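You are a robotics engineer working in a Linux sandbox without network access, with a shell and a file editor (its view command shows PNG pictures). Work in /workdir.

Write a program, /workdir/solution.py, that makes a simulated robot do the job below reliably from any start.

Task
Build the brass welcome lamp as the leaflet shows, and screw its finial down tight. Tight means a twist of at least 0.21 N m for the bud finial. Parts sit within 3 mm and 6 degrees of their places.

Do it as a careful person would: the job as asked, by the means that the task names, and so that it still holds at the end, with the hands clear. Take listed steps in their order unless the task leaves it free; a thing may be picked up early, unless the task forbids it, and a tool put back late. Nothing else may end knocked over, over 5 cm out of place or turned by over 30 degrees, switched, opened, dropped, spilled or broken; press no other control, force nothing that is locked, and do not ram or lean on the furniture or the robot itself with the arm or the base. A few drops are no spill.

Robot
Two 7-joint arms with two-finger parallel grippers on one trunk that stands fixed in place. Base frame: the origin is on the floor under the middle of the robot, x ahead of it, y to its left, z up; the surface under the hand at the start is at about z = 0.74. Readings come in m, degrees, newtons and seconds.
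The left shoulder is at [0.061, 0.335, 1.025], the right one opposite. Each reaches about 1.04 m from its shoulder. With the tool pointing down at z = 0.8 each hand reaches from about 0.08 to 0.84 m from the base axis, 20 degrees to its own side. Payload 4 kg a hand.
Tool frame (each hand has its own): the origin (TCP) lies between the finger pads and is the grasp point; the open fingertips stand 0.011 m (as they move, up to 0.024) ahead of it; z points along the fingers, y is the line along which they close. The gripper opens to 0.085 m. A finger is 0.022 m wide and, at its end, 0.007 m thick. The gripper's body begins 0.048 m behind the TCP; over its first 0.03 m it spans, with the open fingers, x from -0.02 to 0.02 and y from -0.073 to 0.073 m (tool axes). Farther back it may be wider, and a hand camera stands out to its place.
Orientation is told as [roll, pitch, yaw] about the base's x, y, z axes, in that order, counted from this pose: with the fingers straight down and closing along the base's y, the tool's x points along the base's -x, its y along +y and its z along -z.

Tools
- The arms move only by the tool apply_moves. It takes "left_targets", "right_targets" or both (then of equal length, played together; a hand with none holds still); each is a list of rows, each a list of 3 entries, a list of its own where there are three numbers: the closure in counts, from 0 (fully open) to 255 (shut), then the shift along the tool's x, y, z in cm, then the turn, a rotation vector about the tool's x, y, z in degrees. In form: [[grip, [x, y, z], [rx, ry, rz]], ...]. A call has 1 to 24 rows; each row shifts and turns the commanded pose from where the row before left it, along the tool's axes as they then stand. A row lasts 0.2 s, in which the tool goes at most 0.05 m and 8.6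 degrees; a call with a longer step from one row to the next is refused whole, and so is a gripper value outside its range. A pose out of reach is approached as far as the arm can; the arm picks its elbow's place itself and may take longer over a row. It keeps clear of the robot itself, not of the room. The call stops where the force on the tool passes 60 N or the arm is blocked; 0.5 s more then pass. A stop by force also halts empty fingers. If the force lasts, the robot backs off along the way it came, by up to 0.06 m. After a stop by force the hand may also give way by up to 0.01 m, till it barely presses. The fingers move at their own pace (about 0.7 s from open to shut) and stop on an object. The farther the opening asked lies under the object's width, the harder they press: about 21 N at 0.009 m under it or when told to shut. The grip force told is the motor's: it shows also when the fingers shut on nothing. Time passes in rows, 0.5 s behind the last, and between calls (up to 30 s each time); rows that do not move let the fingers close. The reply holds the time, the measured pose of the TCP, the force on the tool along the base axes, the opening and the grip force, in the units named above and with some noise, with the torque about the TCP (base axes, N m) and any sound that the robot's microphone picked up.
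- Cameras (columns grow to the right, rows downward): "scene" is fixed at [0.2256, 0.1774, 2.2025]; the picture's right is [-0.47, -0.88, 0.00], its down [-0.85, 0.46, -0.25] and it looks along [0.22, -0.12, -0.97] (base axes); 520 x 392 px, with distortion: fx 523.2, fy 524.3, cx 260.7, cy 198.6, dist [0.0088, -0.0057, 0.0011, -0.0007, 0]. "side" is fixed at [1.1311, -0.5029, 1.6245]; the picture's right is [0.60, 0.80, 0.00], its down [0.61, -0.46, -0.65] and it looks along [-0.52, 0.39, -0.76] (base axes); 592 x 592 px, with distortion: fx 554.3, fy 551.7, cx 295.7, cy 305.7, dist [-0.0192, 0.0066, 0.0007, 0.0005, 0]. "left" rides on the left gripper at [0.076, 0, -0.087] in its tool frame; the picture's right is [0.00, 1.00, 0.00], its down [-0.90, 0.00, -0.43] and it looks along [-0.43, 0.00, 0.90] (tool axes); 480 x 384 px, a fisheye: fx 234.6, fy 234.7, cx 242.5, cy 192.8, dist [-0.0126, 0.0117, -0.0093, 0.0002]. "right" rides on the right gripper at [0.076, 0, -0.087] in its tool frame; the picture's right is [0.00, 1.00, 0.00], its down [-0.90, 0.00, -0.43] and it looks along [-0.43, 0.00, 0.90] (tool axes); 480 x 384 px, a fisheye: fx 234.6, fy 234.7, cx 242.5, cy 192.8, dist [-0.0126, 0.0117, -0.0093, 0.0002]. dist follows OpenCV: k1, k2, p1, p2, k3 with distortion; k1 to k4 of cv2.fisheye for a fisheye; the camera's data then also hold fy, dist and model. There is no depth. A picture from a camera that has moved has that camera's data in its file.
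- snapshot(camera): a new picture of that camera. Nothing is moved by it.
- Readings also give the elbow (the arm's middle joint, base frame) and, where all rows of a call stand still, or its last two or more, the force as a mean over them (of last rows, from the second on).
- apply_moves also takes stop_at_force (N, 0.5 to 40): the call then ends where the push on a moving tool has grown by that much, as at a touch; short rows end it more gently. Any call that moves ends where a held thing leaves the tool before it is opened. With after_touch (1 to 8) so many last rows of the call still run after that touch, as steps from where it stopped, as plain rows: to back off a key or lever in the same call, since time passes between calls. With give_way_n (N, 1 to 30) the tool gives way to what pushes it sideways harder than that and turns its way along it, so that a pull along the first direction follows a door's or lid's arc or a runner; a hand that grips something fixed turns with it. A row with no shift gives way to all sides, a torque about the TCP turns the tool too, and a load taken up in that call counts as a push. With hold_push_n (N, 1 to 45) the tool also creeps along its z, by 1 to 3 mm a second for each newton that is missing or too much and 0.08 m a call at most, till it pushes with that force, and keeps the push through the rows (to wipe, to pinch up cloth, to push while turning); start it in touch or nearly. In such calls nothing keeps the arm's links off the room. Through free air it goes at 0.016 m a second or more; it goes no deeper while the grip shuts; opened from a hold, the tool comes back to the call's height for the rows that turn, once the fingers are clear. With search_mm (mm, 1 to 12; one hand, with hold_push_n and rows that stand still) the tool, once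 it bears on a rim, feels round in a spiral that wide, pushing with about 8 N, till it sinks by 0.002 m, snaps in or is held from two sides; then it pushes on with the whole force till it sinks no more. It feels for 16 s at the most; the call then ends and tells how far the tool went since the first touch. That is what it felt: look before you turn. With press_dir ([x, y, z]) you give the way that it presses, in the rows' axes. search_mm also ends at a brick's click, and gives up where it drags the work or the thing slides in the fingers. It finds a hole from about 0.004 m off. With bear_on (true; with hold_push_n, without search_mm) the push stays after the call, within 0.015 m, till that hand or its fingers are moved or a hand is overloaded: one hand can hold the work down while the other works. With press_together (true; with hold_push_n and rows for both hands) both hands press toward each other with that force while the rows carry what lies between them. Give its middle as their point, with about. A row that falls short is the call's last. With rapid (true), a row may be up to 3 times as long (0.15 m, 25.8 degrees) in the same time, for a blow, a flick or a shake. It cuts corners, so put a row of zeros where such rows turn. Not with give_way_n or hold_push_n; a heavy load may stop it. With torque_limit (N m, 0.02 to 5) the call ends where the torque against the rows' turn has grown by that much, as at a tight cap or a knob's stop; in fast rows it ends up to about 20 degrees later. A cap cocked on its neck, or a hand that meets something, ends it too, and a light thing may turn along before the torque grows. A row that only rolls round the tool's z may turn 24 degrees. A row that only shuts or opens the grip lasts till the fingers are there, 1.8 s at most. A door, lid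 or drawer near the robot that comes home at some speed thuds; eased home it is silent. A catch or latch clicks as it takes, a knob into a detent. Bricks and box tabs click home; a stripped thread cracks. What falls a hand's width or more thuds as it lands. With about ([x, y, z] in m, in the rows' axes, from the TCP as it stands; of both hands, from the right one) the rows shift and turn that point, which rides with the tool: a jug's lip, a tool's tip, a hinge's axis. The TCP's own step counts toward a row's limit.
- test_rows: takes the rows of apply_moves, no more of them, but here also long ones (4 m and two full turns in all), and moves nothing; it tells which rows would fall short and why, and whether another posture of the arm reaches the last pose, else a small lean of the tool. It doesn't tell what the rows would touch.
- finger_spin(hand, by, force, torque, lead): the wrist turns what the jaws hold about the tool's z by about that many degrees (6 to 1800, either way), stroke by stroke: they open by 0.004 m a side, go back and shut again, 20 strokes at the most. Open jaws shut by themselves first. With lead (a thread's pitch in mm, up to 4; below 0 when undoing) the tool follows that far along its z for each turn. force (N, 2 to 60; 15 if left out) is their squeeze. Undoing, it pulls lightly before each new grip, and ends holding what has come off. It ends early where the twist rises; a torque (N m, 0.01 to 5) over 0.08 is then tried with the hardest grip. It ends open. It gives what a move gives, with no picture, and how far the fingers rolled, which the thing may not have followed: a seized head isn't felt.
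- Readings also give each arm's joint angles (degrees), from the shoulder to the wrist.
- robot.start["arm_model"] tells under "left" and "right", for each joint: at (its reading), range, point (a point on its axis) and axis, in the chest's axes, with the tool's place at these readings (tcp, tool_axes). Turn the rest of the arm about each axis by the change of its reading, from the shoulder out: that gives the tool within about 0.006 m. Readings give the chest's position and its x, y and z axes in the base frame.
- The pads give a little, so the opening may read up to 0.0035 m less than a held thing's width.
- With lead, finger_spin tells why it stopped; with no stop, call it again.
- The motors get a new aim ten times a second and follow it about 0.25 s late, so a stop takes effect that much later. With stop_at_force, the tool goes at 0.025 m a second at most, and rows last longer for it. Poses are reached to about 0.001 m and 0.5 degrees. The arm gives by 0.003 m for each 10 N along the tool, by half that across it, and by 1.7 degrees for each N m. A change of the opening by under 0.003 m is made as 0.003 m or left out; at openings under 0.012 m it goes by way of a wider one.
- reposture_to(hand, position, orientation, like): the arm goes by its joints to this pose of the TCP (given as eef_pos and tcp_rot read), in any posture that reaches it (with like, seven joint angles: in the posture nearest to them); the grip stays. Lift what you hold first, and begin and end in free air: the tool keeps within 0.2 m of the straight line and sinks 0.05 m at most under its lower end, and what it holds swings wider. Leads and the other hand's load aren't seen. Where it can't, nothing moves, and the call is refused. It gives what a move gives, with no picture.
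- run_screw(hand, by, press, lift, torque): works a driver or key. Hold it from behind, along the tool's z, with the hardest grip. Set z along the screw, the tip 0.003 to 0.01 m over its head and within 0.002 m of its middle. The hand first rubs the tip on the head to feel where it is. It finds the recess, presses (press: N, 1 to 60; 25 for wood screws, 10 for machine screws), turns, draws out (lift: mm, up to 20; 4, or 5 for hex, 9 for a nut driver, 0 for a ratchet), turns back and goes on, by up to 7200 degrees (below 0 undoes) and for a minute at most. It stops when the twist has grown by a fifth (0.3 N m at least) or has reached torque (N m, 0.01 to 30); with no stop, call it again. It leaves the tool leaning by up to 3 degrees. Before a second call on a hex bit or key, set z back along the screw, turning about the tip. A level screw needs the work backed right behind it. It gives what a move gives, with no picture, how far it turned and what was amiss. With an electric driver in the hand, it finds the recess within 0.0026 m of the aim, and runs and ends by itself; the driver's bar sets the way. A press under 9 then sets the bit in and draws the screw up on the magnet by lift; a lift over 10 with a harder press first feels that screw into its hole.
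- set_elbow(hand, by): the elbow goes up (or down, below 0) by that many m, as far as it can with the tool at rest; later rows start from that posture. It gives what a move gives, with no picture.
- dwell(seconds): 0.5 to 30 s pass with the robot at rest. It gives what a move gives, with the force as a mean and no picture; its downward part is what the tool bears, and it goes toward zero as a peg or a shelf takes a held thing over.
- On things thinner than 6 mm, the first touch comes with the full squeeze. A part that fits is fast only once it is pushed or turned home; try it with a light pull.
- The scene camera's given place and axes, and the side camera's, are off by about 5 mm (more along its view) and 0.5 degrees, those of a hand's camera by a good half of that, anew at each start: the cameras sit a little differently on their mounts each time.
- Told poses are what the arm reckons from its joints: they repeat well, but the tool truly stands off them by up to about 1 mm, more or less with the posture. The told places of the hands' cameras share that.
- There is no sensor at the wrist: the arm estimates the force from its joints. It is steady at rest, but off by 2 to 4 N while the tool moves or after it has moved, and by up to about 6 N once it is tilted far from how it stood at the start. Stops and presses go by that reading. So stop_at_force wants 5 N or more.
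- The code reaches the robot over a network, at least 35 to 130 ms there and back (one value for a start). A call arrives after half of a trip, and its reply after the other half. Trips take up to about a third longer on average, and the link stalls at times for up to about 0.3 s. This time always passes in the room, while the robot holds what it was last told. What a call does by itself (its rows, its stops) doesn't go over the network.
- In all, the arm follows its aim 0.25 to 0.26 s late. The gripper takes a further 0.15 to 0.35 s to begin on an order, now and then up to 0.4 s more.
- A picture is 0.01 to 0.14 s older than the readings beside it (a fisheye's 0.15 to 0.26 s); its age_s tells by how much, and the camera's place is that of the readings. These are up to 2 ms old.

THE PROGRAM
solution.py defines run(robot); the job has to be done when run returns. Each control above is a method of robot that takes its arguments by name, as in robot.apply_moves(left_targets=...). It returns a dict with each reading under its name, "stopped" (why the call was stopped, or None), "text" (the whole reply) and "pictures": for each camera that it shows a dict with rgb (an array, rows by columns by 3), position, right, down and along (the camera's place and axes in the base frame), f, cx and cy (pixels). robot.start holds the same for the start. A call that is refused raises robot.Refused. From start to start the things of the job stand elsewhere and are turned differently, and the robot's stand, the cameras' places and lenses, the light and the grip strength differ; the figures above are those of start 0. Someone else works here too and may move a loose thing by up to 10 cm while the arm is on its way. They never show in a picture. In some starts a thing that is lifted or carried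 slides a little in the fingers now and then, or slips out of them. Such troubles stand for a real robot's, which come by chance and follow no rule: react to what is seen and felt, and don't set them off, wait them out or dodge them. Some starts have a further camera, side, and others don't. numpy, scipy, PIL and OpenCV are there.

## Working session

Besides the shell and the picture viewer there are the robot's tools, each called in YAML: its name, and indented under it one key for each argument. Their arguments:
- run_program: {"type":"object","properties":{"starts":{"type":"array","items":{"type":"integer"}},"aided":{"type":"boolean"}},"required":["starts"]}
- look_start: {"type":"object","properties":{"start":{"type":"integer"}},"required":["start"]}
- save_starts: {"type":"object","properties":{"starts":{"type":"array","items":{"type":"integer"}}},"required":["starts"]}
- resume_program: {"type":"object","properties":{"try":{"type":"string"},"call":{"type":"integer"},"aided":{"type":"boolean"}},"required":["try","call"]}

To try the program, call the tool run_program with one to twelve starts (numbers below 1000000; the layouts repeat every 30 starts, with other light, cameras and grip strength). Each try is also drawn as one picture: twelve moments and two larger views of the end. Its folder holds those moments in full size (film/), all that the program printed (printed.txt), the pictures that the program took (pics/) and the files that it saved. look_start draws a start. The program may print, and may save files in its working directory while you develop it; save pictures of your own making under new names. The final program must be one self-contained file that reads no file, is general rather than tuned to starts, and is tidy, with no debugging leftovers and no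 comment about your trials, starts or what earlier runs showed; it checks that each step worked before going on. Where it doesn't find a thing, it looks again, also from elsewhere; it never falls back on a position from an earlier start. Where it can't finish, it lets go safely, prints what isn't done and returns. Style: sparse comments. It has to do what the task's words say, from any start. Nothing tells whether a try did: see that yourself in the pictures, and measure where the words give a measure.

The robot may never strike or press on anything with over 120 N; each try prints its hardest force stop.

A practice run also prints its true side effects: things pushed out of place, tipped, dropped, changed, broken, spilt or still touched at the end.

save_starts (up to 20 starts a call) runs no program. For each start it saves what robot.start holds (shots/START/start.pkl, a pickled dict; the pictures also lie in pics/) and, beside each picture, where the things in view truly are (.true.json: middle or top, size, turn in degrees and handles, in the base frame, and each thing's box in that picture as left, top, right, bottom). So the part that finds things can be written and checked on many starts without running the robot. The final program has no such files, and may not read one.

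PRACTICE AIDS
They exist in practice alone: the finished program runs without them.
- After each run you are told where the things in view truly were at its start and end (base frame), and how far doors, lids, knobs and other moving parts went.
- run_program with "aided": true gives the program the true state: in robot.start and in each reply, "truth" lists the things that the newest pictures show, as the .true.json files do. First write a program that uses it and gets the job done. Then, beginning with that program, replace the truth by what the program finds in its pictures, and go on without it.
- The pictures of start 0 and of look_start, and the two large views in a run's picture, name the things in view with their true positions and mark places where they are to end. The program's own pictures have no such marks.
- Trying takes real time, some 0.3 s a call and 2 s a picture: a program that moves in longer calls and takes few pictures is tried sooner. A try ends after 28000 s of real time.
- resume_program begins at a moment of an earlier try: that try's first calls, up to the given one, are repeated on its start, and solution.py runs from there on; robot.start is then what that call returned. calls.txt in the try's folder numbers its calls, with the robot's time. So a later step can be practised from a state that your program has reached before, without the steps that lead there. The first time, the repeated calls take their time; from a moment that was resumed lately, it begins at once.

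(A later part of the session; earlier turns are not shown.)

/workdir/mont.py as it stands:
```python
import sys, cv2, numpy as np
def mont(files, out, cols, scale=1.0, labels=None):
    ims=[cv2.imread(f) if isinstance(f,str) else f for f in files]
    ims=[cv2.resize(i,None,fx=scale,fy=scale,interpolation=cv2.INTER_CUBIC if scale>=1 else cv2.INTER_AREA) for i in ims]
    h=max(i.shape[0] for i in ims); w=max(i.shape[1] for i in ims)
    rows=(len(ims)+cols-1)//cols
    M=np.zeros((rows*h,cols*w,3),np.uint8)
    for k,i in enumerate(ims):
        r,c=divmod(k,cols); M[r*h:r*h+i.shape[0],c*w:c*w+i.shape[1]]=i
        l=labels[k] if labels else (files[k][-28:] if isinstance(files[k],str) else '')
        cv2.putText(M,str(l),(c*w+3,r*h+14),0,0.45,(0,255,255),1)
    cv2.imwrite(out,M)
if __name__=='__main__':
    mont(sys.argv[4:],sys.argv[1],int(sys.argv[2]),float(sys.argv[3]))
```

```bash
cd /workdir && grep -v '^ \.' runs/033_start43/log.txt | tail -60 | cut -c1-330
```

```text
STEP survey call 1503 cpu 155 clock 2365 MB 369
SHOWS oil cup 0.70 [-0.2  0.  -0.8 -0.3 -0.3  0. ]
SHOWS oil cup 0.69 [-0.6 -0.6 -0.5 -0.   0.  -0. ]
SHOWS oil cup 0.72 [ 0.4 -0.  -0.5 -0.5  0.4 -0. ]
SHOWS oil cup 0.69 [-0.8 -1.1 -0.7  0.1 -0.3  0. ]
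SHOWS oil cup 0.76 [-0.1  1.4 -0.9  0.1 -0.3 -0. ]
survey [('oil cup', 722, -393, 753, 0.78, 0)] [array([ 0.7,  0.7, -5.3, -0.1, -0.2,  0.2]), array([-0.2,  1.4, -2.4, -0. , -0. , -0.2])] [array([ 382., -666.]), array([1057.,  531.])] [('leaflet', array([838., -87.]), -2), ('rack', array([ 539.9, -360.2]), 0)]
STEP oil cup call 1561 cpu 173 clock 2440 MB 385
SET ASIDE oil cup [ 722.2 -393.4  752.9] to [ 430.3 -165.7] right (38, 52.0, 0.1322314049586777) can_add tilt 0 0
fit 266 confirm oil cup score 0.32 at [ 722.  -394.6  739.9] moved [-0.2 -1.2  0.  -0.   0.  -0. ] doubt [0.46, 0.52, 0.39]
fit 267 confirm oil cup score 0.29 at [ 721.8 -394.8  739.9] moved [-0.3 -0.2  0.  -0.   0.   0. ] doubt [0.34, 0.52, 0.38]
SETBACK the oil cup is not where it was expected 
STEP survey call 1576 cpu 179 clock 2475 MB 385
SHOWS oil cup 0.70 [-0.3  0.1 -0.5 -0.2 -0.1  0. ]
SHOWS oil cup 0.73 [-0.6  0.1 -0.5  0.3 -0.  -0. ]
SHOWS oil cup 0.71 [-0.2 -0.  -0.2  0.  -0.1  0. ]
SHOWS oil cup 0.63 [-0.8 -0.8 -0.9  0.3 -0.2  0. ]
SHOWS oil cup 0.69 [-0.4  0.8 -0.2  0.2  0.1  0. ]
survey [('oil cup', 722, -394, 753, 0.75, 0)] [array([ 0.7,  0.7, -5.3, -0.1, -0.2,  0.2]), array([-0.2,  1.4, -2.4, -0. , -0. , -0.2])] [array([ 382., -666.]), array([1057.,  531.])] [('leaflet', array([838., -87.]), -1), ('rack', array([ 539.8, -360. ]), 0)]
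STEP oil cup call 1634 cpu 197 clock 2551 MB 385
SET ASIDE oil cup [ 722.  -393.6  752.9] to [ 430.3 -165.7] right (38, 52.0, 0.1322314049586777) can_add tilt 0 0
fit 268 confirm oil cup score 0.48 at [ 722.8 -393.6  739.9] moved [ 0.8  0.   0.  -0.   0.   0. ] doubt [0.38, 0.43, 0.39]
fit 269 confirm oil cup score 0.41 at [ 723.1 -393.3  739.9] moved [ 0.3  0.2  0.  -0.  -0.  -0. ] doubt [0.33, 0.41, 0.38]
SETBACK the oil cup has moved 
STEP survey call 1648 cpu 203 clock 2585 MB 385
SHOWS oil cup 0.70 [-0.   0.2 -0.9 -0.  -0.4  0. ]
SHOWS oil cup 0.74 [-0.1  0.2 -0.8 -0.2 -0.   0. ]
SHOWS oil cup 0.74 [ 0.3 -0.1 -0.6  0.2  0.5 -0. ]
SHOWS oil cup 0.68 [-0.4 -0.3 -1.2  0.2  0.  -0. ]
SHOWS oil cup 0.73 [ 0.1  1.8 -0.8  0.2 -0.3  0. ]
survey [('oil cup', 722, -394, 753, 0.79, 0)] [array([ 0.7,  0.7, -5.3, -0.1, -0.2,  0.2]), array([-0.2,  1.4, -2.4, -0. , -0. , -0.2])] [array([ 382., -666.]), array([1054.,  531.])] [('leaflet', array([838., -87.]), 0), ('rack', array([ 539.9, -360.1]), 0)]
STEP oil cup call 1706 cpu 218 clock 2660 MB 395
SET ASIDE oil cup [ 721.7 -393.6  753. ] to [ 430.3 -165.7] right (38, 52.0, 0.1322314049586777) can_add tilt 0 0
fit 270 confirm oil cup score 0.41 at [ 722.8 -394.3  740. ] moved [ 1.1 -0.8  0.   0.  -0.   0. ] doubt [0.45, 0.4, 0.39]
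fit 271 confirm oil cup score 0.35 at [ 722.8 -394.4  740. ] moved [ 0. -0. -0.  0. -0.  0.] doubt [0.4, 0.36, 0.37]
SETBACK the oil cup has moved 
STEP survey call 1719 cpu 224 clock 2689 MB 395
SHOWS oil cup 0.71 [-0.6 -0.1 -0.7 -0.3 -0.3  0. ]
SHOWS oil cup 0.70 [-0.4 -0.4 -0.6 -0.  -0.1  0. ]
SHOWS oil cup 0.74 [ 0.2 -0.1 -0.5 -0.3  0.3 -0. ]
SHOWS oil cup 0.69 [-1.  -0.9 -0.7  0.2 -0.3  0. ]
SHOWS oil cup 0.79 [-0.3  1.5 -0.9 -0.1 -0.4 -0. ]
survey [('oil cup', 722, -394, 753, 0.79, 0)] [array([ 0.7,  0.7, -5.3, -0.1, -0.2,  0.2]), array([-0.2,  1.4, -2.4, -0. , -0. , -0.2])] [array([ 382., -666.]), array([1057.,  531.])] [('leaflet', array([838., -87.]), -1), ('rack', array([ 539.9, -360.1]), 0)]
STEP oil cup call 1777 cpu 241 clock 2766 MB 395
SET ASIDE oil cup [ 722.3 -393.5  752.9] to [ 430.3 -165.7] right (38, 52.0, 0.33851239669421485) can_add tilt 0 0
fit 272 confirm oil cup score 0.31 at [ 727.4 -395.3  739.9] moved [ 5.1 -1.8  0.   0.  -0.  -0. ] doubt [0.52, 0.55, 0.39]
fit 273 confirm oil cup score 0.26 at [ 727.6 -395.5  739.9] moved [ 0.2 -0.2  0.  -0.  -0.  -0. ] doubt [0.47, 0.54, 0.36]
SETBACK the oil cup is not where it was expected 
STEP survey call 1790 cpu 247 clock 2796 MB 395
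SHOWS oil cup 0.71 [ 0.   0.  -0.3 -0.2 -0.2  0. ]
SHOWS oil cup 0.72 [-0.3  0.  -0.4  0.3 -0.  -0. ]
SHOWS oil cup 0.71 [-0.2 -0.4 -0.3  0.1 -0.   0. ]
SHOWS oil cup 0.63 [-0.5 -1.2 -0.8  0.2 -0.1  0. ]
SHOWS oil cup 0.70 [-0.2  0.7 -0.1  0.2 -0.1  0. ]
survey [('oil cup', 722, -394, 753, 0.75, 0)] [array([ 0.7,  0.7, -5.3, -0.1, -0.2,  0.2]), array([-0.2,  1.4, -2.4, -0. , -0. , -0.2])] [array([ 382., -666.]), array([1057.,  531.])] [('leaflet', array([838., -87.]), -1), ('rack', array([ 539.9, -360.2]), 0)]
STEP oil cup call 1848 cpu 263 clock 2872 MB 408
SET ASIDE oil cup [ 722.2 -393.6  752.9] to [ 430.3 -165.7] right (38, 52.0, 0.33851239669421485) can_add tilt 0 0
fit 274 confirm oil cup score 0.30 at [ 726.  -395.7  739.9] moved [ 3.8 -2.1  0.   0.   0.  -0. ] doubt [0.53, 0.54, 0.39]
fit 275 confirm oil cup score 0.26 at [ 725.9 -395.7  739.9] moved [-0.  0. -0. -0. -0. -0.] doubt [0.46, 0.53, 0.36]
SETBACK the oil cup is not where it was expected 
```

```bash
cd /workdir && grep -v '^ \.' runs/033_start48/log.txt | cut -c1-300 | sed -n '1,90p'
```

```text
STEP survey call 6 cpu 1 clock 13 MB 180
survey [('oil cup', 432, -40, 753, 0.78, 0), ('oil cup', 641, -14, 753, 0.78, 0), ('oil cup', 747, -284, 753, 0.77, 0), ('oil cup', 708, -183, 753, 0.72, 0), ('oil cup', 588, -272, 753, 0.72, 0), ('small dish', 696, 476, 750, 0.68, 0), ('oil cup', 663, -249, 753, 0.66, 0), ('hub', 399, 389, 753, 0.6
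STEP bell sleeve call 60 cpu 21 clock 98 MB 279
SITE [579.1 103.6] [518.   93.6]
SET ASIDE bell sleeve [424.5  99.  761.6] to [542.4 369.1] left (29.4, 43.4, 0.1322314049586777) can_take tilt 12 0
fit 0 confirm bell sleeve score 0.29 at [428.5 101.7 744.5] moved [ 2.2 -0.5 -0.   0.   0.   0. ] doubt [0.59, 0.38, 0.39]
SETBACK the bell sleeve is not where it was expected 
STEP survey call 70 cpu 23 clock 119 MB 279
survey [('oil cup', 433, -40, 753, 1.08, 0), ('oil cup', 746, -284, 753, 1.04, 0), ('oil cup', 642, -14, 753, 0.98, 0), ('oil cup', 587, -272, 753, 0.97, 0), ('oil cup', 661, -249, 753, 0.95, 0), ('oil cup', 707, -182, 753, 0.94, 0), ('ball sleeve', 447, 285, 760, 0.9, 0), ('bell sleeve', 426, 101, 
STEP bell sleeve call 124 cpu 35 clock 172 MB 286
SITE [579.2 103.6] [518.   93.6]
SET ASIDE bell sleeve [425.9 100.9 757.6] to [542.4 369.2] left (29.4, 43.4, 0.1322314049586777) can_take tilt 0 0
fit 1 confirm bell sleeve score 0.71 at [426.8 101.4 740.2] moved [ 0.9  0.5  0.1 -0.  -0.  -0. ] doubt [0.33, 0.25, 0.37]
fit 2 confirm bell sleeve score 0.67 at [426.9 101.6 740.5] moved [ 0.   0.1  0.2 -0.  -0.  -0. ] doubt [0.3, 0.22, 0.33]
fit 3 check_hold bell sleeve score 0.85 at [11.4  0.2 46.4] moved [ 0.2  0.1 -1.5 -0.  -0.5  0. ] doubt [0.46, 0.26, 0.83]
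fit 4 check_hold bell sleeve score 0.72 at [11.2  0.1 47.8] moved [ 0.   0.1 -0.1 -0.   0.4  0. ] doubt [0.23, 0.28, 0.26]
SLID 0.12750383904705942 [ 0.5  0.  -1.5 -0.  -1.   0. ]
fit 5 check_hold bell sleeve score 0.84 at [11.4  0.2 46.4] moved [ 0.  0. -0. -0. -0.  0.] doubt [0.2, 0.26, 0.24]
fit 6 check_hold bell sleeve score 0.85 at [11.5  0.2 46.3] moved [ 0.1  0.  -0.1 -0.   0.1  0. ] doubt [0.46, 0.25, 0.81]
fit 7 check_hold bell sleeve score 0.85 at [11.5  0.2 46.4] moved [ 0.1  0.  -0.  -0.   0.1  0. ] doubt [0.2, 0.25, 0.24]
fit 8 check_hold bell sleeve score 0.85 at [11.5  0.2 46.4] moved [ 0.  0. -0. -0.  0.  0.] doubt [0.2, 0.25, 0.24]
fit 9 put_down bell sleeve score 0.71 at [540.5 368.4 740. ] moved [-1.9 -0.8  0.  -0.  -0.   0. ] doubt [0.46, 0.37, 0.39]
STEP bell sleeve call 154 cpu 37 clock 208 MB 286
SITE [579.2 103.6] [518.   93.6]
fit 10 confirm foot score 0.64 at [579. 103. 740.] moved [-0.1 -0.6  0.  -0.  -0.   0. ] doubt [0.31, 0.38, 0.28]
fit 11 confirm foot score 0.58 at [579.  103.1 740.1] moved [-0.   0.1  0.1  0.  -0.   0. ] doubt [0.24, 0.31, 0.27]
fit 12 site_foot foot score 0.66 at [524.9  96.  740.2] moved [ 0.8  0.5  0.  -0.   0.   0. ] doubt [0.29, 0.37, 0.28]
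STEP bell sleeve call 182 cpu 37 clock 228 MB 286
SITE [524.9  96. ] [524.9  96. ]
SET ASIDE finial [738.3  68.6 755.9] to [ 609.2 -407.4] right (32, 46.0, 0.37438016528925616) can_take tilt 90 90
fit 13 confirm finial score 0.61 at [759.1  61.1 755.9] moved [-1.7  0.7 -0.  -0.  -0.   0.8] doubt [0.3, 0.39, 0.39]
fit 14 confirm finial score 0.33 at [759.1  61.1 755.9] moved [-0.   0.  -0.  -0.  -0.  -0.2] doubt [0.29, 0.38, 0.39]
SETBACK the finial has moved 
STEP survey call 197 cpu 39 clock 244 MB 286
survey [('oil cup', 661, -249, 753, 1.05, 0), ('oil cup', 433, -40, 753, 1.05, 0), ('oil cup', 746, -284, 753, 1.03, 0), ('oil cup', 707, -182, 753, 1.03, 0), ('oil cup', 641, -15, 753, 1.01, 0), ('oil cup', 587, -272, 753, 1.0, 0), ('ball sleeve', 447, 285, 760, 0.9, 0), ('bell sleeve', 541, 368, 7
STEP bell sleeve call 255 cpu 52 clock 301 MB 299
SITE [524.3  96.3] [524.3  96.3]
SET ASIDE finial [743.2 136.2 755.9] to [399.3 528.7] left (32, 46.0, 0.37438016528925616) can_take tilt 90 90
fit 15 confirm finial score 0.63 at [762.4 122.8 755.9] moved [-1.2 -0.6 -0.  -0.  -0.  -1.7] doubt [0.29, 0.31, 0.39]
fit 16 confirm finial score 0.60 at [762.6 122.9 755.9] moved [ 0.1  0.1 -0.  -0.  -0.  -0.2] doubt [0.22, 0.22, 0.38]
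fit 17 check_hold finial score 0.80 at [17.5 -0.  21. ] moved [ 0.9  0.3 -1.4  0.1  3.3 -0.2] doubt [0.78, 0.31, 1.33]
fit 18 check_hold finial score 0.68 at [17.   0.  21.8] moved [ 0.3  0.3 -0.6  0.   1.6 -0.1] doubt [0.23, 0.29, 0.26]
SLID 0.12020901132544604 [ 0.4 -0.  -0.1  0.   1.6 -0.1]
fit 19 check_hold finial score 0.80 at [17.5 -0.  21. ] moved [ 0.  -0.  -0.   0.   0.  -0.1] doubt [0.2, 0.29, 0.25]
fit 20 check_hold finial score 0.80 at [17.5  0.1 20.9] moved [ 0.   0.1 -0.1 -0.1 -0.   0.3] doubt [0.76, 0.3, 1.31]
fit 21 check_hold finial score 0.79 at [17.5  0.1 21. ] moved [-0.   0.1 -0.  -0.   0.   0.2] doubt [0.2, 0.29, 0.25]
fit 22 check_hold finial score 0.79 at [17.5  0.1 21. ] moved [ 0.   0.  -0.  -0.   0.   0.1] doubt [0.2, 0.29, 0.25]
fit 23 put_down finial score 0.58 at [442.1 512.9 754.7] moved [-2.  -3.8 -1.4  1.6  2.8 -2.8] doubt [0.5, 0.41, 0.78]
STEP bell sleeve call 288 cpu 54 clock 337 MB 299
SITE [524.3  96.3] [524.3  96.3]
STEP bell sleeve call 288 cpu 56 clock 339 MB 299
ADD bell sleeve [540.7 368.5 757.7] left [29.4 43.4  0.5] cost 0.66 way [0. 0. 1.]
fit 24 confirm bell sleeve score 0.72 at [540.7 367.8 740.3] moved [-0.  -0.6  0.2 -0.   0.  -0. ] doubt [0.24, 0.45, 0.35]
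fit 25 confirm bell sleeve score 0.75 at [540.9 367.5 740.7] moved [ 0.2 -0.4  0.4  0.   0.   0. ] doubt [0.2, 0.38, 0.23]
fit 26 check_hold bell sleeve score 0.73 at [23.1 -0.3 42.3] moved [ 1.6 -0.4  0.1  0.2  4.7 -0.2] doubt [0.48, 0.31, 0.8]
fit 27 check_hold bell sleeve score 0.78 at [21.5  0.2 42.1] moved [-0.   0.1 -0.  -0.1 -0.1  0.1] doubt [0.21, 0.3, 0.24]
fit 28 check_hold bell sleeve score 0.78 at [21.4  0.2 42.1] moved [-0.   0.  -0.  -0.1 -0.1  0.1] doubt [0.21, 0.31, 0.24]
fit 29 aim foot score 0.79 at [525.4  96.4 740.1] moved [ 1.   0.2  0.1 -0.   0.   0. ] doubt [0.58, 0.57, 0.3]
fit 30 aim foot score 0.72 at [524.2  95.9 740. ] moved [-0.2 -0.3  0.  -0.  -0.  -0. ] doubt [0.39, 0.4, 0.29]
fit 31 check_hold bell sleeve score 0.71 at [24.9  0.6 43.6] moved [ 3.5  0.4  1.5 -0.7  6.7  0.6] doubt [0.3, 0.19, 0.52]
fit 32 check_hold bell sleeve score 0.32 at [21.8  0.1 42.2] moved [ 0.3 -0.1  0.1  0.   0.2 -0. ] doubt [0.24, 0.22, 0.24]
SLID 0.38981146419521306 [ 1.7  0.1  2.7 -0.8  6.4  0.6]
fit 33 check_hold bell sleeve score 0.72 at [24.9  0.6 43.6] moved [ 0. -0.  0. -0.  0.  0.] doubt [0.16, 0.18, 0.22]
peck -0.2 0 off line [-0.3 -0.7 -7.3]
seated 0.006543108091932481
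fit 34 add bell sleeve score 0.69 at [524.9  95.6 768.3] moved [ 0.7 -0.3  0.3  0.3 -0.4  0. ] doubt [0.56, 0.54, 0.44]
PLACED bell sleeve [ 0.6 -0.4  0.3  0.3 -0.4  0. ]
STEP large dish call 331 cpu 57 clock 387 MB 299
ADD large dish [687.9 284.4 749.3] left [26.  40.   0.5] cost 0.69 way [0. 0. 1.]
fit 35 confirm large dish score 0.73 at [689.2 283.  740.6] moved [ 1.3 -1.5  0.2 -0.1 -0.  -0.4] doubt [0.24, 0.33, 0.28]
fit 36 confirm large dish score 0.69 at [689.2 283.2 741.1] moved [ 0.   0.2  0.5 -0.  -0.  -0.1] doubt [0.2, 0.29, 0.21]
fit 37 check_hold large dish score 0.71 at [14.1  0.2 27.7] moved [-0.1  0.3 -0.6  0.3  0.2  0.7] doubt [0.32, 0.37, 0.44]
fit 38 check_hold large dish score 0.68 at [14.   0.2 28.1] moved [-0.2  0.4 -0.2  0.1  0.1  0.6] doubt [0.22, 0.37, 0.23]
fit 39 check_hold large dish score 0.69 at [13.9  0.3 28.1] moved [-0.   0.  -0.1  0.1 -0.   0. ] doubt [0.22, 0.37, 0.23]
fit 40 aim foot score 0.88 at [524.5  95.4 740. ] moved [ 0.3 -0.5  0.   0.  -0.  -0. ] doubt [0.54, 0.53, 0.3]
fit 41 aim foot score 0.69 at [524.8  96.8 740. ] moved [ 0.6  0.9  0.  -0.  -0.   0. ] doubt [0.14, 0.25, 0.28]
fit 42 check_hold large dish score 0.29 at [14.5  0.6 30. ] moved [ 0.6  0.4  1.9  0.9  0.5 -3.2] doubt [0.35, 0.38, 0.53]
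fit 43 check_hold large dish score 0.19 at [14.  -0.  28.1] moved [ 0.1 -0.3  0.   0.2  0.1 -0.5] doubt [0.28, 0.37, 0.25]
SLID 0.10137667097645794 [ 0.4  1.   1.9  0.7  0.4 -2.6]
fit 44 check_hold large dish score 0.29 at [14.5  0.5 30. ] moved [ 0.  -0.1  0.   0.   0.1  0.1] doubt [0.22, 0.33, 0.23]
SETBACK the large dish is not where it was expected 
STEP survey call 365 cpu 58 clock 424 MB 299
fit 45 check_hold large dish score 0.35 at [15.7  0.8 31.1] moved [ 1.2  0.2  1.1 -2.3 -1.2  0. ] doubt [0.46, 0.52, 0.67]
fit 46 check_hold large dish score 0.30 at [14.5  0.5 30. ] moved [-0.  -0.2 -0.  -0.1  0.2  0.2] doubt [0.3, 0.51, 0.27]
fit 47 check_hold large dish score 0.31 at [14.5  0.4 30. ] moved [ 0.  -0.1  0.  -0.  -0.1  0.1] doubt [0.3, 0.52, 0.27]
survey [('oil cup', 747, -284, 753, 1.06, 0), ('oil cup', 433, -40, 753, 1.03, 0), ('oil cup', 641, -14, 753, 1.03, 0), ('oil cup', 587, -272, 753, 0.97, 0), ('oil cup', 707, -182, 753, 0.97, 0), ('oil cup', 661, -249, 753, 0.9, 0), ('ball sleeve', 447, 285, 760, 0.89, 0), ('hub', 399, 389, 753, 0.8
STEP large dish call 424 cpu 70 clock 483 MB 309
BOLDER 0.0
STEP large dish call 424 cpu 70 clock 483 MB 309
BOLDER 1.5
```

```bash
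cd /workdir && sed -n '/STEP large dish call 331/,/^survey/p' runs/033_start48/log.txt | cut -c1-260 | head -70; grep '^survey' runs/033_start48/log.txt | tail -2 | cut -c1-1200; ls runs/033_start48 runs/033_start48/film; cat dev.py
```

```text
STEP large dish call 331 cpu 57 clock 387 MB 299
ADD large dish [687.9 284.4 749.3] left [26.  40.   0.5] cost 0.69 way [0. 0. 1.]
 .332 l appl 24  t501 [515.2 157.6 989.8] F [-0.2 -0.5  0.6] w44.0 M [-0.2, 0.11, 0.15] q [-21  38 -20  69  28  92  29] [-32  37   0  70  17  89  37]  
 .333 l appl 24  t506 [566.8 212.7 907.4] F [-1.5 -0.2  0.5] w44.0 M [-0.05, -0.11, 0.17]   
 .334 l appl 24  t512 [684.6 293.3 837.2] F [-1.8  1.4 -0.1] w44.0 M [-0.53, -0.04, 0.25]   
 .335 l appl 1  t513 [686.1 292.6 831.5] F [-2.1  1.7  1.3] w44.0 M [-0.31, -0.21, 0.16]   
 .336 l appl 1  t514 [686.1 292.7 831.5] F [-2.   1.8  1. ] w40.0 M [-0.34, -0.19, 0.15]   
 .337 l appl 2  t515 [705.7 295.2 832.1] F [-2.7  1.3  0.1] w40.0 M [-0.34, -0.23, 0.29]   
 .338 l appl 1  t516 [705.7 295.1 832.2] F [-2.7  1.1  0.5] w40.0 M [-0.3, -0.23, 0.29]   
 .340 l appl 4  t517 [666.2 290.6 830.7] F [1.3 2.9 0.3] w40.0 M [-0.43, 0.25, -0.11]   
 .341 l appl 1  t518 [666.4 290.3 830.6] F [1.2 2.6 0.1] w40.0 M [-0.47, 0.2, -0.15]   
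fit 35 confirm large dish score 0.73 at [689.2 283.  740.6] moved [ 1.3 -1.5  0.2 -0.1 -0.  -0.4] doubt [0.24, 0.33, 0.28]
 .343 l appl 3  t519 [688.5 289.9 832.3] F [-1.5  1.9 -1. ] w40.0 M [-0.54, -0.1, 0.14]   
 .344 l appl 11 {'stop_at_force': 8} t522 [688.3 289.8 778.5] F [-1.5  1.5  0.5] w40.0 M [-0.3, -0.07, 0.22]   
 .345 l appl 4 {'stop_at_force': 6} t524 [688.4 289.9 774.9] F [-1.3  1.   0.2] w40.0 M [-0.33, 0.06, 0.03]   
 .346 l appl 1  t524 [688.3 289.8 775. ] F [-1.2  1.2  0.2] w40.0 M [-0.34, 0.07, 0.02]   
fit 36 confirm large dish score 0.69 at [689.2 283.2 741.1] moved [ 0.   0.2  0.5 -0.  -0.  -0.1] doubt [0.2, 0.29, 0.21]
 .348 l appl 1  t525 [688.  290.6 771.8] F [-0.7  1.6  0. ] w40.0 M [-0.42, -0.06, 0.12]   
 .349 l appl 1  t526 [687.6 289.8 772.1] F [ 0.   3.1 -1.9] w40.0 M [-0.64, 0.09, -0.04]   
 .350 l appl 1  t527 [688.6 290.2 773.4] F [ 0.3  1.7 -1.5] w40.0 M [-0.47, 0.2, -0.03]   
 .351 l appl 1  t528 [688.1 290.6 772. ] F [-0.2  0.7 -1. ] w40.0 M [-0.41, 0.0, 0.1]   
 .352 l appl 1  t529 [688.  290.5 771.9] F [ 0.5  0.5 -1.2] w24.8 M [-0.43, 0.13, 0.1]   
 .353 l appl 8  t531 [688.4 289.3 832. ] F [-1.4  1.2 -3. ] w24.8 M [-0.31, -0.01, 0.02]   
 .354 l appl 1  t532 [688.5 289.2 832.2] F [-1.3  1.  -2.9] w24.8 M [-0.28, 0.01, 0.0]   
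fit 37 check_hold large dish score 0.71 at [14.1  0.2 27.7] moved [-0.1  0.3 -0.6  0.3  0.2  0.7] doubt [0.32, 0.37, 0.44]
fit 38 check_hold large dish score 0.68 at [14.   0.2 28.1] moved [-0.2  0.4 -0.2  0.1  0.1  0.6] doubt [0.22, 0.37, 0.23]
fit 39 check_hold large dish score 0.69 at [13.9  0.3 28.1] moved [-0.   0.  -0.1  0.1 -0.   0. ] doubt [0.22, 0.37, 0.23]
 .356 l appl 21  t537 [ 526.   103.9 1021.6] F [-1.3 -0.6 -2.9] w24.8 M [-0.22, -0.07, 0.17]   
 .357 l appl 6  t539 [ 557.8   46.4 1020.4] F [-1.7  1.4 -3.9] w24.8 M [-0.38, -0.07, 0.33]   
 .358 l appl 1  t540 [ 557.9   46.1 1020.9] F [-2.2  0.8 -3.8] w24.8 M [-0.37, -0.13, 0.38]   
 .360 l appl 8  t542 [ 473.2   79.9 1022.7] F [-1.6  1.9 -2.8] w24.8 M [-0.42, -0.08, 0.2]   
 .361 l appl 1  t543 [ 473.3   79.8 1022.2] F [-1.6  1.8 -3.1] w24.8 M [-0.37, 0.03, 0.21]   
 .363 l appl 4  t544 [ 514.1   57.4 1021. ] F [-2.   0.7 -3. ] w24.8 M [-0.31, 0.01, 0.35]   
 .364 l appl 1  t545 [ 513.9   57.8 1021.5] F [-2.1  0.9 -3. ] w24.8 M [-0.35, 0.03, 0.4]   
fit 40 aim foot score 0.88 at [524.5  95.4 740. ] moved [ 0.3 -0.5  0.   0.  -0.  -0. ] doubt [0.54, 0.53, 0.3]
fit 41 aim foot score 0.69 at [524.8  96.8 740. ] moved [ 0.6  0.9  0.  -0.  -0.   0. ] doubt [0.14, 0.25, 0.28]
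fit 42 check_hold large dish score 0.29 at [14.5  0.6 30. ] moved [ 0.6  0.4  1.9  0.9  0.5 -3.2] doubt [0.35, 0.38, 0.53]
fit 43 check_hold large dish score 0.19 at [14.  -0.  28.1] moved [ 0.1 -0.3  0.   0.2  0.1 -0.5] doubt [0.28, 0.37, 0.25]
SLID 0.10137667097645794 [ 0.4  1.   1.9  0.7  0.4 -2.6]
fit 44 check_hold large dish score 0.29 at [14.5  0.5 30. ] moved [ 0.  -0.1  0.   0.   0.1  0.1] doubt [0.22, 0.33, 0.23]
SETBACK the large dish is not where it was expected 
STEP survey call 365 cpu 58 clock 424 MB 299
 .366 l appl 1  t546 [ 513.9   57.7 1021.4] F [-2.1  0.9 -3. ] w24.8 M [-0.36, 0.03, 0.4]   
fit 45 check_hold large dish score 0.35 at [15.7  0.8 31.1] moved [ 1.2  0.2  1.1 -2.3 -1.2  0. ] doubt [0.46, 0.52, 0.67]
fit 46 check_hold large dish score 0.30 at [14.5  0.5 30. ] moved [-0.  -0.2 -0.  -0.1  0.2  0.2] doubt [0.3, 0.51, 0.27]
fit 47 check_hold large dish score 0.31 at [14.5  0.4 30. ] moved [ 0.  -0.1  0.  -0.  -0.1  0.1] doubt [0.3, 0.52, 0.27]
 .368 l appl 23  t548 [ 542.4  145.  1050.4] F [-1.2  0.7 -0.9] w14.1 M [-0.28, -0.13, 0.11]  row 6 (left hand): the held thing left the tool 
 .369 l appl 1  t550 [ 542.3  145.5 1050.3] F [-2.1  0.3 -1.4] w85.1 M [-0.38, 0.01, 0.24]   
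 .370 l appl 24  t555 [ 529.6  283.7 1054.1] F [-0.6  0.5 -0.9] w85.1 M [-0.33, -0.11, 0.11]   
 .371 l appl 24  t561 [ 484.8  510.5 1042.7] F [ 0.2 -1.2  0.2] w85.1 M [0.06, 0.04, 0.08] q [ 39  23 -21  79   6  79  98] [ 25  22   0  80  -2  79 106]  
 .372 l appl 2  t562 [ 478.4  529.2 1044.9] F [-0.6 -1.8  0.9] w85.1 M [0.08, -0.06, 0.12] q [ 40  23 -22  79   8  79 108] [ 26  21   0  80   0  78 115]  
 .373 l appl 1  t562 [ 478.4  529.2 1044.9] F [-0.7 -1.7  0.8] w85.1 M [0.07, -0.08, 0.11] q [ 40  23 -22  79   9  79 108] [ 26  21   0  80   0  78 115]  
 .375 l appl 7  t565 [ 479.7  380.1 1045.8] F [-1.8  1.1  0. ] w85.1 M [-0.29, -0.09, 0.0] q [ 26  18 -26  87   8  77  89] [ 7 16  0 87  0 77 97]  
 .376 l appl 1  t565 [ 479.7  380.3 1044.8] F [-1.5  1.1  0.1] w85.1 M [-0.35, -0.01, 0.06] q [ 26  18 -26  87   8  77  89] [ 7 16  0 87  0 76 97]  
 .378 l appl 7  t568 [ 479.9  229.6 1045.4] F [-0.7  0.1  0.3] w85.1 M [-0.16, 0.02, 0.14] q [  7  20 -29  85  10  78  67] [-14  17   0  86   0  77  77]  
 .379 l appl 1  t568 [ 479.9  229.6 1045.4] F [-0.8  0.   0.4] w85.1 M [-0.16, 0.01, 0.15] q [  7  20 -29  85  10  78  67] [-14  17   0  86   0  77  77]  
 .381 l appl 7  t570 [ 480.7   80.  1045.1] F [ 0.3  0.5 -0.1] w85.1 M [-0.25, 0.2, 0.14] q [-13  28 -30  73  14  82  48] [-31  25   0  74   0  81  59]  
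 .382 l appl 1  t571 [ 480.7   80.4 1045.3] F [0.3 0.4 0.1] w85.1 M [-0.23, 0.2, 0.14] q [-13  28 -30  73  14  82  48] [-31  25   0  74   0  81  59]  
 .384 l appl 24  t577 [ 599.9   79.5 1045.1] F [-1.8  0.8  0.5] w85.1 M [-0.32, -0.1, 0.05]   
 .385 l appl 1  t577 [ 599.9   80.  1044.9] F [-2.1  0.4  0.5] w85.1 M [-0.3, -0.12, 0.02]   
 .386 l appl 1  t578 [ 599.9   80.  1045.1] F [-1.9  0.3  0.5] w85.1 M [-0.28, -0.1, 0.02]   
 .388 l appl 7  t580 [ 600.   230.  1045.6] F [-0.4 -1.5 -0.4] w85.1 M [0.12, 0.06, 0.06]   
 .389 l appl 1  t581 [ 600.   230.1 1045.7] F [-0.3 -1.6 -0.3] w85.1 M [0.13, 0.08, 0.06]   
 .391 l appl 7  t583 [ 599.8  380.3 1045.2] F [-1.5 -0.8 -0.9] w85.1 M [0.0, -0.11, 0.13] q [ -1  33  13  62  -7  86 -80] [  5  33   0  61   0  86 -85]  
 .392 l appl 1  t584 [ 599.8  380.1 1045.1] F [-1.4 -0.8 -0.9] w85.1 M [-0.01, -0.11, 0.12] q [ -1  33  13  62  -7  86 -80] [  5  33   0  61   0  86 -85]  
 .394 l appl 7  t586 [ 600.1  530.2 1044.8] F [-1.5 -1.6 -0.2] w85.1 M [0.04, -0.05, 0.1] q [ 14  38  14  52  -8  90 -65] [ 20  38   0  52   0  90 -70]  
 .395 l appl 1  t587 [ 600.   530.2 1045.2] F [-2.  -1.2 -0.4] w85.1 M [-0.04, -0.13, 0.13] q [ 14  38  14  52  -8  90 -65] [ 20  38   0  52   0  90 -70]  
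 .397 l appl 14  t591 [ 379.8  480.2 1109. ] F [-1.6  0.3  1. ] w85.1 M [-0.2, -0.19, -0.01]   
 .398 l repo 0  t592 [ 380.2  480.4 1109.3] F [-2.   0.4  1.4] w85.1 M [-0.21, -0.27, -0.03]   
 .399 r appl 1  t592 [ 379.7 -479.9 1109.8] F [ 1.9 -0.9  0.3] w85.1 M [0.04, 0.39, -0.1]   
survey [('oil cup', 433, -40, 753, 1.04, 0), ('oil cup', 746, -284, 753, 1.03, 0), ('oil cup', 642, -15, 753, 0.97, 0), ('oil cup', 587, -272, 753, 0.97, 0), ('oil cup', 707, -182, 753, 0.95, 0), ('oil cup', 661, -249, 753, 0.93, 0), ('ball sleeve', 447, 285, 760, 0.91, 0), ('hub', 399, 389, 753, 0.83, 0), ('arm', 856, -287, 752, 0.74, 16), ('arm', 369, -120, 751, 0.74, 16), ('finial', 420, 526, 756, 0.73, 90), ('arm', 726, -77, 751, 0.73, 16), ('arm', 404, -215, 751, 0.72, 16), ('arm', 638, -99, 752, 0.71, 16), ('small dish', 695, 477, 750, 0.71, 0), ('spool sleeve', 494, -52, 763, 0.7, 0), ('large dish', 640, 173, 749, 0.69, 180), ('hub cap', 555, 492, 747, 0.65, 0), ('arm', 467, -429, 752, 0.63, 16)] [array([ 0.5, -0.1,  0. , -0.3,  0.2, -0.1]), array([-0. , -0.8,  3.4, -0.4, -0. , -0.2])] [array([ 331., -519.]), array([1030.,  681.])] [('leaflet', array([814.,  -6.]), 0), ('rack', array([ 489.8, -210. ]), 0)]
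survey [('oil cup', 433, -40, 753, 1.02, 0), ('oil cup', 746, -284, 753, 1.01, 0), ('oil cup', 641, -15, 753, 1.0, 0), ('oil cup', 662, -248, 753, 0.97, 0), ('oil cup', 587, -272, 753, 0.96, 0), ('oil cup', 707, -182, 753, 0.95, 0), ('ball sleeve', 447, 285, 760, 0.9, 0), ('hub', 399, 389, 753, 0.84, 0), ('arm', 856, -287, 752, 0.78, 16), ('small dish', 695, 476, 750, 0.76, 0), ('arm', 726, -77, 751, 0.73, 16), ('arm', 404, -215, 751, 0.72, 16), ('finial', 420, 526, 756, 0.72, 90), ('arm', 638, -99, 752, 0.69, 16), ('spool sleeve', 494, -52, 763, 0.69, 0), ('arm', 368, -121, 752, 0.68, 16), ('large dish', 640, 173, 749, 0.68, 180), ('hub cap', 555, 493, 747, 0.66, 0), ('arm', 468, -429, 751, 0.64, 16)] [array([ 0.5, -0.1,  0. , -0.3,  0.2, -0.1]), array([-0. , -0.8,  3.4, -0.4, -0. , -0.2])] [array([ 331., -519.]), array([1030.,  681.])] [('leaflet', array([814.,  -6.]), 0), ('rack', array([ 489.4, -209.9]), 0)]
runs/033_start48:
calls.txt
dump.pkl
film
film.png
log.txt
pics
printed.txt
solution.py
states.pkl

runs/033_start48/film:
00_0s.png
01_45s.png
02_70s.png
03_141s.png
04_176s.png
05_260s.png
06_331s.png
07_462s.png
08_568s.png
09_797s.png
10_933s.png
11_1035s.png
import glob,json,os,sys,time,pickle
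import numpy as np, cv2
for f in sorted(glob.glob('/workdir/src/[a-y]*.py')): exec(compile(open(f).read(),f,'exec'),globals())
from mont import mont
np.set_printoptions(precision=2,suppress=True,linewidth=200)
def pic(f):
    p=json.load(open(f.replace('.png','.json'))); p['rgb']=cv2.imread(f)[...,::-1].copy(); return p
def told_mount():
    T=shift(76,0,-87); a=math.radians(25.4); T[:3,:3]=np.array([[0,1,0],[-math.cos(a),0,-math.sin(a)],[-math.sin(a),0,math.cos(a)]]).T; return T
def camera_pose(p):
    pose = shift(np.array(p['position']) * 1000); l,_,r=np.linalg.svd(np.array([p['right'],p['down'],p['along']]).T); pose[:3,:3]=l@r; return pose
def load_run(run,opening=85.3):
    M={}; V={}
    for f in sorted(glob.glob(f'/workdir/runs/{run}/pics/*.png')):
        n,h=os.path.basename(f)[:-4].split('_')
        if h in ('left','right') and int(n)>0:
            p=pic(f); tool=camera_pose(p)@inverse(told_mount())
            if h not in M: M[h]=Camera(p,tool)
            V[int(n)]=View(p['rgb'],M[h],tool,gripper(opening)); V[int(n)].name=f'{n}{h[0]}'
    for h in M: M[h].balance([v.rgb for v in V.values() if v.camera is M[h]])
    return M,V
def draw(view,things,others=(),zoom=5,box=None,pad=14,keep=None,size=None):
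    E=[Edges(t,view,others,keep=keep) for t in things]
    for e in E: e.measure(2)
    px=np.concatenate([e.pixels for e in E]) if E else np.zeros((0,2))
    if box is None:
        if not len(px): return np.zeros((50,50,3),np.uint8)
        box=np.r_[px.min(0)-pad,px.max(0)+pad].astype(int).clip(0,[479,383,479,383])
    if size: zoom=min(size[0]/(box[2]-box[0]),size[1]/(box[3]-box[1]))
    im=view.rgb[box[1]:box[3],box[0]:box[2],::-1]; im=(255*(im/255.*1.15).clip(0,1)**0.85).astype(np.uint8)
    im=cv2.resize(im,None,fx=zoom,fy=zoom,interpolation=cv2.INTER_CUBIC)
    q=lambda p:tuple(((p-box[:2]+0.5)*zoom-0.5).round().astype(int).tolist())
    for e in E:
        for p,n,o,w,ou in zip(e.pixels,e.normal,e.offset,e.weight,e.outer):
            if w>0: cv2.line(im,q(p),q(p+n*o),(0,0,255),1)
            cv2.circle(im,q(p),1,((255,255,0) if ou else (255,0,0)) if w>0 else (255,0,255),-1)
    return im
```

```bash
cd /workdir && cat src/b_shapes.py
```

```text
# ---------------------------------------------------------------- shapes of the things

class Outline:
    """A closed anticlockwise polygon with a table of signed distances to it."""
    CELL, RIM = 0.25, 10.0

    def __init__(self, corners):
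        self.corners = np.array(corners, float)
        self.low = self.corners.min(0) - self.RIM
        self.high = self.corners.max(0) + self.RIM
        axes = [np.arange(a, b + 2 * self.CELL, self.CELL) for a, b in zip(self.low, self.high)]
        grid = np.stack(np.meshgrid(*axes, indexing='ij'), -1)
        nearest, inside = np.full(grid.shape[:2], 1e9), np.zeros(grid.shape[:2], bool)
        for a, b in zip(self.corners, np.roll(self.corners, -1, 0)):
            side, offset = b - a, grid - a
            if max(abs(a[0]), abs(b[0])) > 0.02:
                part = np.clip(offset @ side / (side @ side), 0, 1)
                nearest = np.minimum(nearest, length(offset - part[..., None] * side))
            if side[1]:
                crosses = (a[1] > grid[..., 1]) != (b[1] > grid[..., 1])
                inside ^= crosses & (offset[..., 0] < offset[..., 1] * side[0] / side[1])
        self.table = np.where(inside, -nearest, nearest).astype(np.float32)

    def distance(self, u, v):
        cu, cv = np.clip(u, self.low[0], self.high[0]), np.clip(v, self.low[1], self.high[1])
        i = ((cu - self.low[0]) / self.CELL + 0.5).astype(int)
        j = ((cv - self.low[1]) / self.CELL + 0.5).astype(int)
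        return self.table[i, j] + np.hypot(u - cu, v - cv)


class Turned:
    """A body of revolution about z; a corner's third number is the depth of the lobes there."""

    def __init__(self, profile, lobes=0, x=0.0):
        self.profile = np.array([(*corner, 0)[:3] for corner in profile], float)
        self.lobes, self.x = lobes, x
        self.outline = Outline(self.profile[:, :2])

    def distance(self, points):
        x, y = points[..., 0] - self.x, points[..., 1]
        radius = np.hypot(x, y)
        if self.lobes:
            plain = self.profile[self.profile[:, 2] == 0, 0].max()
            outer, _, depth = self.profile[self.profile[:, 0].argmax()]
            radius = radius - np.cos(self.lobes * np.arctan2(y, x)) * np.interp(radius, (plain, outer), (0, depth))
        return self.outline.distance(radius, points[..., 2])

    def rings(self, count):
        angle = np.arange(count) * 2 * np.pi / count
        radius = self.profile[:, :1] + self.profile[:, 2:] * np.cos(self.lobes * angle)
        height = np.broadcast_to(self.profile[:, 1:2], radius.shape)
        return np.stack([self.x + radius * np.cos(angle), radius * np.sin(angle), height], -1)

    def edges(self):
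        """Both ends of each mesh edge and the normals of the two faces that meet in it."""
        grid = self.rings(96 if self.profile[:, 0].max() > 35 else 48)
        onward, around = np.roll(grid, -1, 0), np.roll(grid, -1, 1)
        normal = unit(np.cross(around - onward, np.roll(around, -1, 0) - grid))
        both = ([grid, around, np.roll(normal, 1, 0), normal], [onward, grid, np.roll(normal, 1, 1), normal])
        edges = np.concatenate([np.stack(part, 2).reshape(-1, 4, 3) for part in both])
        return edges[np.hypot(edges[:, :2, 0] - self.x, edges[:, :2, 1]).max(1) > 0.1]


class Slab:
    """A polygon in x and z drawn out along y."""

    def __init__(self, corners, width, y=0.0):
        self.outline, self.width, self.y = Outline(corners), width, y

    def distance(self, points):
        flat = self.outline.distance(points[..., 0], points[..., 2])
        across = np.abs(points[..., 1] - self.y) - self.width / 2
        return np.hypot(np.maximum(flat, 0), np.maximum(across, 0)) + np.minimum(np.maximum(flat, across), 0)

    def edges(self):
        corner = np.insert(self.outline.corners, 1, self.y, 1)
        onward, half = np.roll(corner, -1, 0), Y * self.width / 2
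        normal = unit(np.cross(Y, onward - corner))
        face = np.broadcast_to(Y, normal.shape)
        parts = ([corner + half, onward + half, normal, face], [onward - half, corner - half, normal, -face],
                 [corner - half, corner + half, np.roll(normal, 1, 0), normal])
        return np.concatenate([np.stack(part, 1) for part in parts])


class Shape:
    """Solids, the ways they rest on a table (roll, pitch), and the turn about z that changes nothing."""

    def __init__(self, name, solids, rests=((0, 0),), period=0.0, marks=()):
        self.name, self.solids, self.period = name, solids, period
        edges = np.concatenate([solid.edges() for solid in solids])
        edges = np.concatenate([edges, np.reshape(marks, (-1, 4, 3))])
        pieces = np.ceil(length(edges[:, 1] - edges[:, 0]) / 2.6).astype(int)
        share = np.concatenate([(np.arange(n) + 0.5) / n for n in pieces])[:, None]
        edges, pieces = np.repeat(edges, pieces, 0), np.repeat(pieces, pieces)
        points = edges[:, 0] + share * (edges[:, 1] - edges[:, 0])
        bare = self.distance(points) > -0.3
        self.points, self.faces = points[bare], edges[bare, 2:]
        self.along = ((edges[:, 1] - edges[:, 0]) / pieces[:, None])[bare]
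        self.sharp = np.einsum('ni,ni->n', self.faces[:, 0], self.faces[:, 1]) < 0.55
        self.brass = (np.hypot(*self.points[:, :2].T) > BORE + 0.5) | (period == 360)
        self.low, self.high = self.points.min(0), self.points.max(0)
        self.centre = (self.low + self.high) / 2
        self.radius = length(self.points - self.centre).max()
        self.skin = self.sample_skin(max(3.0, self.radius / 35))
        self.rests = [self.lying(turn(Y, pitch) @ turn(X, roll)) for roll, pitch in rests]

    def distance(self, points):
        return np.min([solid.distance(points) for solid in self.solids], 0)

    def sample_skin(self, spacing):
        grid = lattice(self.low, self.high, spacing)
        points = np.concatenate([self.points, grid[np.abs(self.distance(grid) + 0.7) < 1.0]])
        return points[np.unique(np.floor(points / spacing), axis=0, return_index=True)[1]]

    def lying(self, tilt):
        """The pose with that tilt whose lowest point is at height 0 and whose centre is over the origin."""
        centre = carry(tilt, self.centre)
        return shift(-centre[0], -centre[1], -carry(tilt, self.points)[:, 2].min()) @ tilt


def sleeve(profile, lobes=0):
    return Turned([(BORE, 0), *profile, (BORE, profile[-1][1])], lobes)


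def pitched(*angles):
    return [(0, angle) for angle in angles]


def slot_rims():
    corners = [(SLOT_AT + a * SLOT_LENGTH / 2, b * SLOT_WIDTH / 2, HUB_DECK)
               for a, b in ((-1, -1), (1, -1), (1, 1), (-1, 1))]
    rims = [carry(turn(Z, angle), corners) for angle in range(0, 360, 60)]
    return [(a, b, Z, unit(np.cross(Z, b - a))) for rim in rims for a, b in zip(rim, np.roll(rim, -1, 0))]


AXIS = 0.01
BORE = 4.5
ROD_RADIUS, ROD_TOP, PITCH, FOOT_DECK = 4.0, 236.0, 1.0, 28.0
HUB_DECK, SLOT_AT, SLOT_LENGTH, SLOT_WIDTH = 17.5, 26.5, 15.0, 7.6
TENON_HEIGHT, TENON_DEPTH, ARM_WIDTH = 20.6, 13.5, 6.6
PEG_AT, PAD_TOP = 62.2, 28.0

FOOT = Shape('foot', [
    Turned([(AXIS, 0), (65.7, 0), (65.7, 4.8), (58.5, 7.9), (57.5, 15), (25, 22.7), (25, FOOT_DECK),
            (AXIS, FOOT_DECK)]),
    Turned([(AXIS, 20), (ROD_RADIUS, 20), (ROD_RADIUS, ROD_TOP - 1), (3, ROD_TOP), (AXIS, ROD_TOP)])])
BELL = Shape('bell sleeve', [sleeve([(22.5, 0), (22.8, 8.4), (16.6, 14.5), (11.6, 27.2), (14.6, 31), (14.8, 35)])],
             pitched(0, 12, 107, 180))
LARGE_DISH = Shape('large dish', [sleeve([(13, 0), (47, 0.8), (60, 4.3), (70.5, 11.2, 2.9), (68.9, 11.5, 2.9), (58, 7),
                                          (44, 3.5), (13, 3), (13, 18)], 16)], pitched(0, 180), 22.5)
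BALL = Shape('ball sleeve', [sleeve([(13, 0), (13, 4), (10.1, 6), (19.2, 13.6), (19.2, 26.4), (10.1, 34), (13, 36),
                                     (13, 40)])], pitched(0, 67, 90))
HUB = Shape('hub', [sleeve([(37, 0), (37, 2), (39, 7), (39, 14), (37.7, HUB_DECK), (13.8, HUB_DECK), (13.8, 25)])],
            pitched(0, 90, 180), 60, slot_rims())
CAP = Shape('hub cap', [sleeve([(31.3, 0), (31.5, 7.6), (17.5, 10.8), (13.8, 14)])], pitched(0, 90, 180))
SPOOL = Shape('spool sleeve', [sleeve([(14, 0), (14, 4), (9, 7.2), (9, 19.4), (11.7, 21), (11.7, 24.6), (9, 26.2),
                                       (9, 38.4), (14, 41.6), (14, 45.6)])], pitched(0, 90))
SMALL_DISH = Shape('small dish', [sleeve([(13, 0), (31, 1.5), (40.5, 7), (44.3, 14.6, 2.1), (43, 14.8, 2.1), (38, 9),
                                          (28, 4.5), (13, 3.5), (13, 19.7)], 6)], pitched(0, 180), 60)
FINIAL = Shape('finial', [Turned([(4, 0), (14, 0), (14, 3.2), (10.8, 3.4), (16.1, 12), (15.8, 22.8), (4, 37.5),
                                  (0.7, 48), (AXIS, 48), (AXIS, 14), (4, 14)])], pitched(0, 90, 127))
CUP = Shape('oil cup', [Turned([(3.7, 0), (10.8, 0), (10.8, 2.5), (7.8, 5.5), (8.5, 9.8), (18, 15.4), (19.4, 26),
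                                (17.7, 26), (16.5, 17), (8, 14), (AXIS, 14), (AXIS, 11), (3.7, 11)])],
            pitched(0, 63, 85, 180))
ARM = Shape('arm', [
    Slab([(-6.8, 0), (6.8, 0), (6.8, TENON_DEPTH), (12.6, TENON_DEPTH), (26.4, 21.6), (31.6, 23.4), (58, 17.9),
          (58, 26), (39, 32), (29.4, 33.3), (25.9, 31.8), (13, 20.6), (-6.8, 20.6)], ARM_WIDTH),
    Turned([(AXIS, 16.3), (5.5, 16.5), (10.2, 23), (11, PAD_TOP), (2.6, PAD_TOP), (2.4, 36), (1.5, 37), (AXIS, 37)],
           x=PEG_AT)], ((0, 16), (90, -6), (-90, -6)), 360)
RACK = Shape('rack', [Slab([(-50, 0), (50, 0), (50, 6), (40, 6), (40, 24), (24, 24), (24, 6), (-16.5, 6), (-16.5, 20),
                            (-50, 20)], 240)], period=360)
LEAFLET = Shape('leaflet', [Slab([(0, 0), (190, 0), (165, 258), (157, 258)], 424)], period=360)
PAD = [(-11, -40), (11, -40), (11, 7), (9.8, 9.7), (7, 10.9), (-7, 10.9), (-9.8, 9.7), (-11, 7)]
PAD_BACK = [(-7.5, -40), (7.5, -40), (7.5, 2), (-7.5, 2)]
FINGERS = Shape('open fingers', [Slab(corners, width, side * y) for side in (-1, 1)
                                 for corners, width, y in ((PAD, 6.6, 45.95), (PAD_BACK, 10, 50.8))])
KIT = {FOOT: 1, BELL: 1, LARGE_DISH: 1, BALL: 1, HUB: 1, ARM: 6, CAP: 1, SPOOL: 1, SMALL_DISH: 1, FINIAL: 1, CUP: 6}
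```

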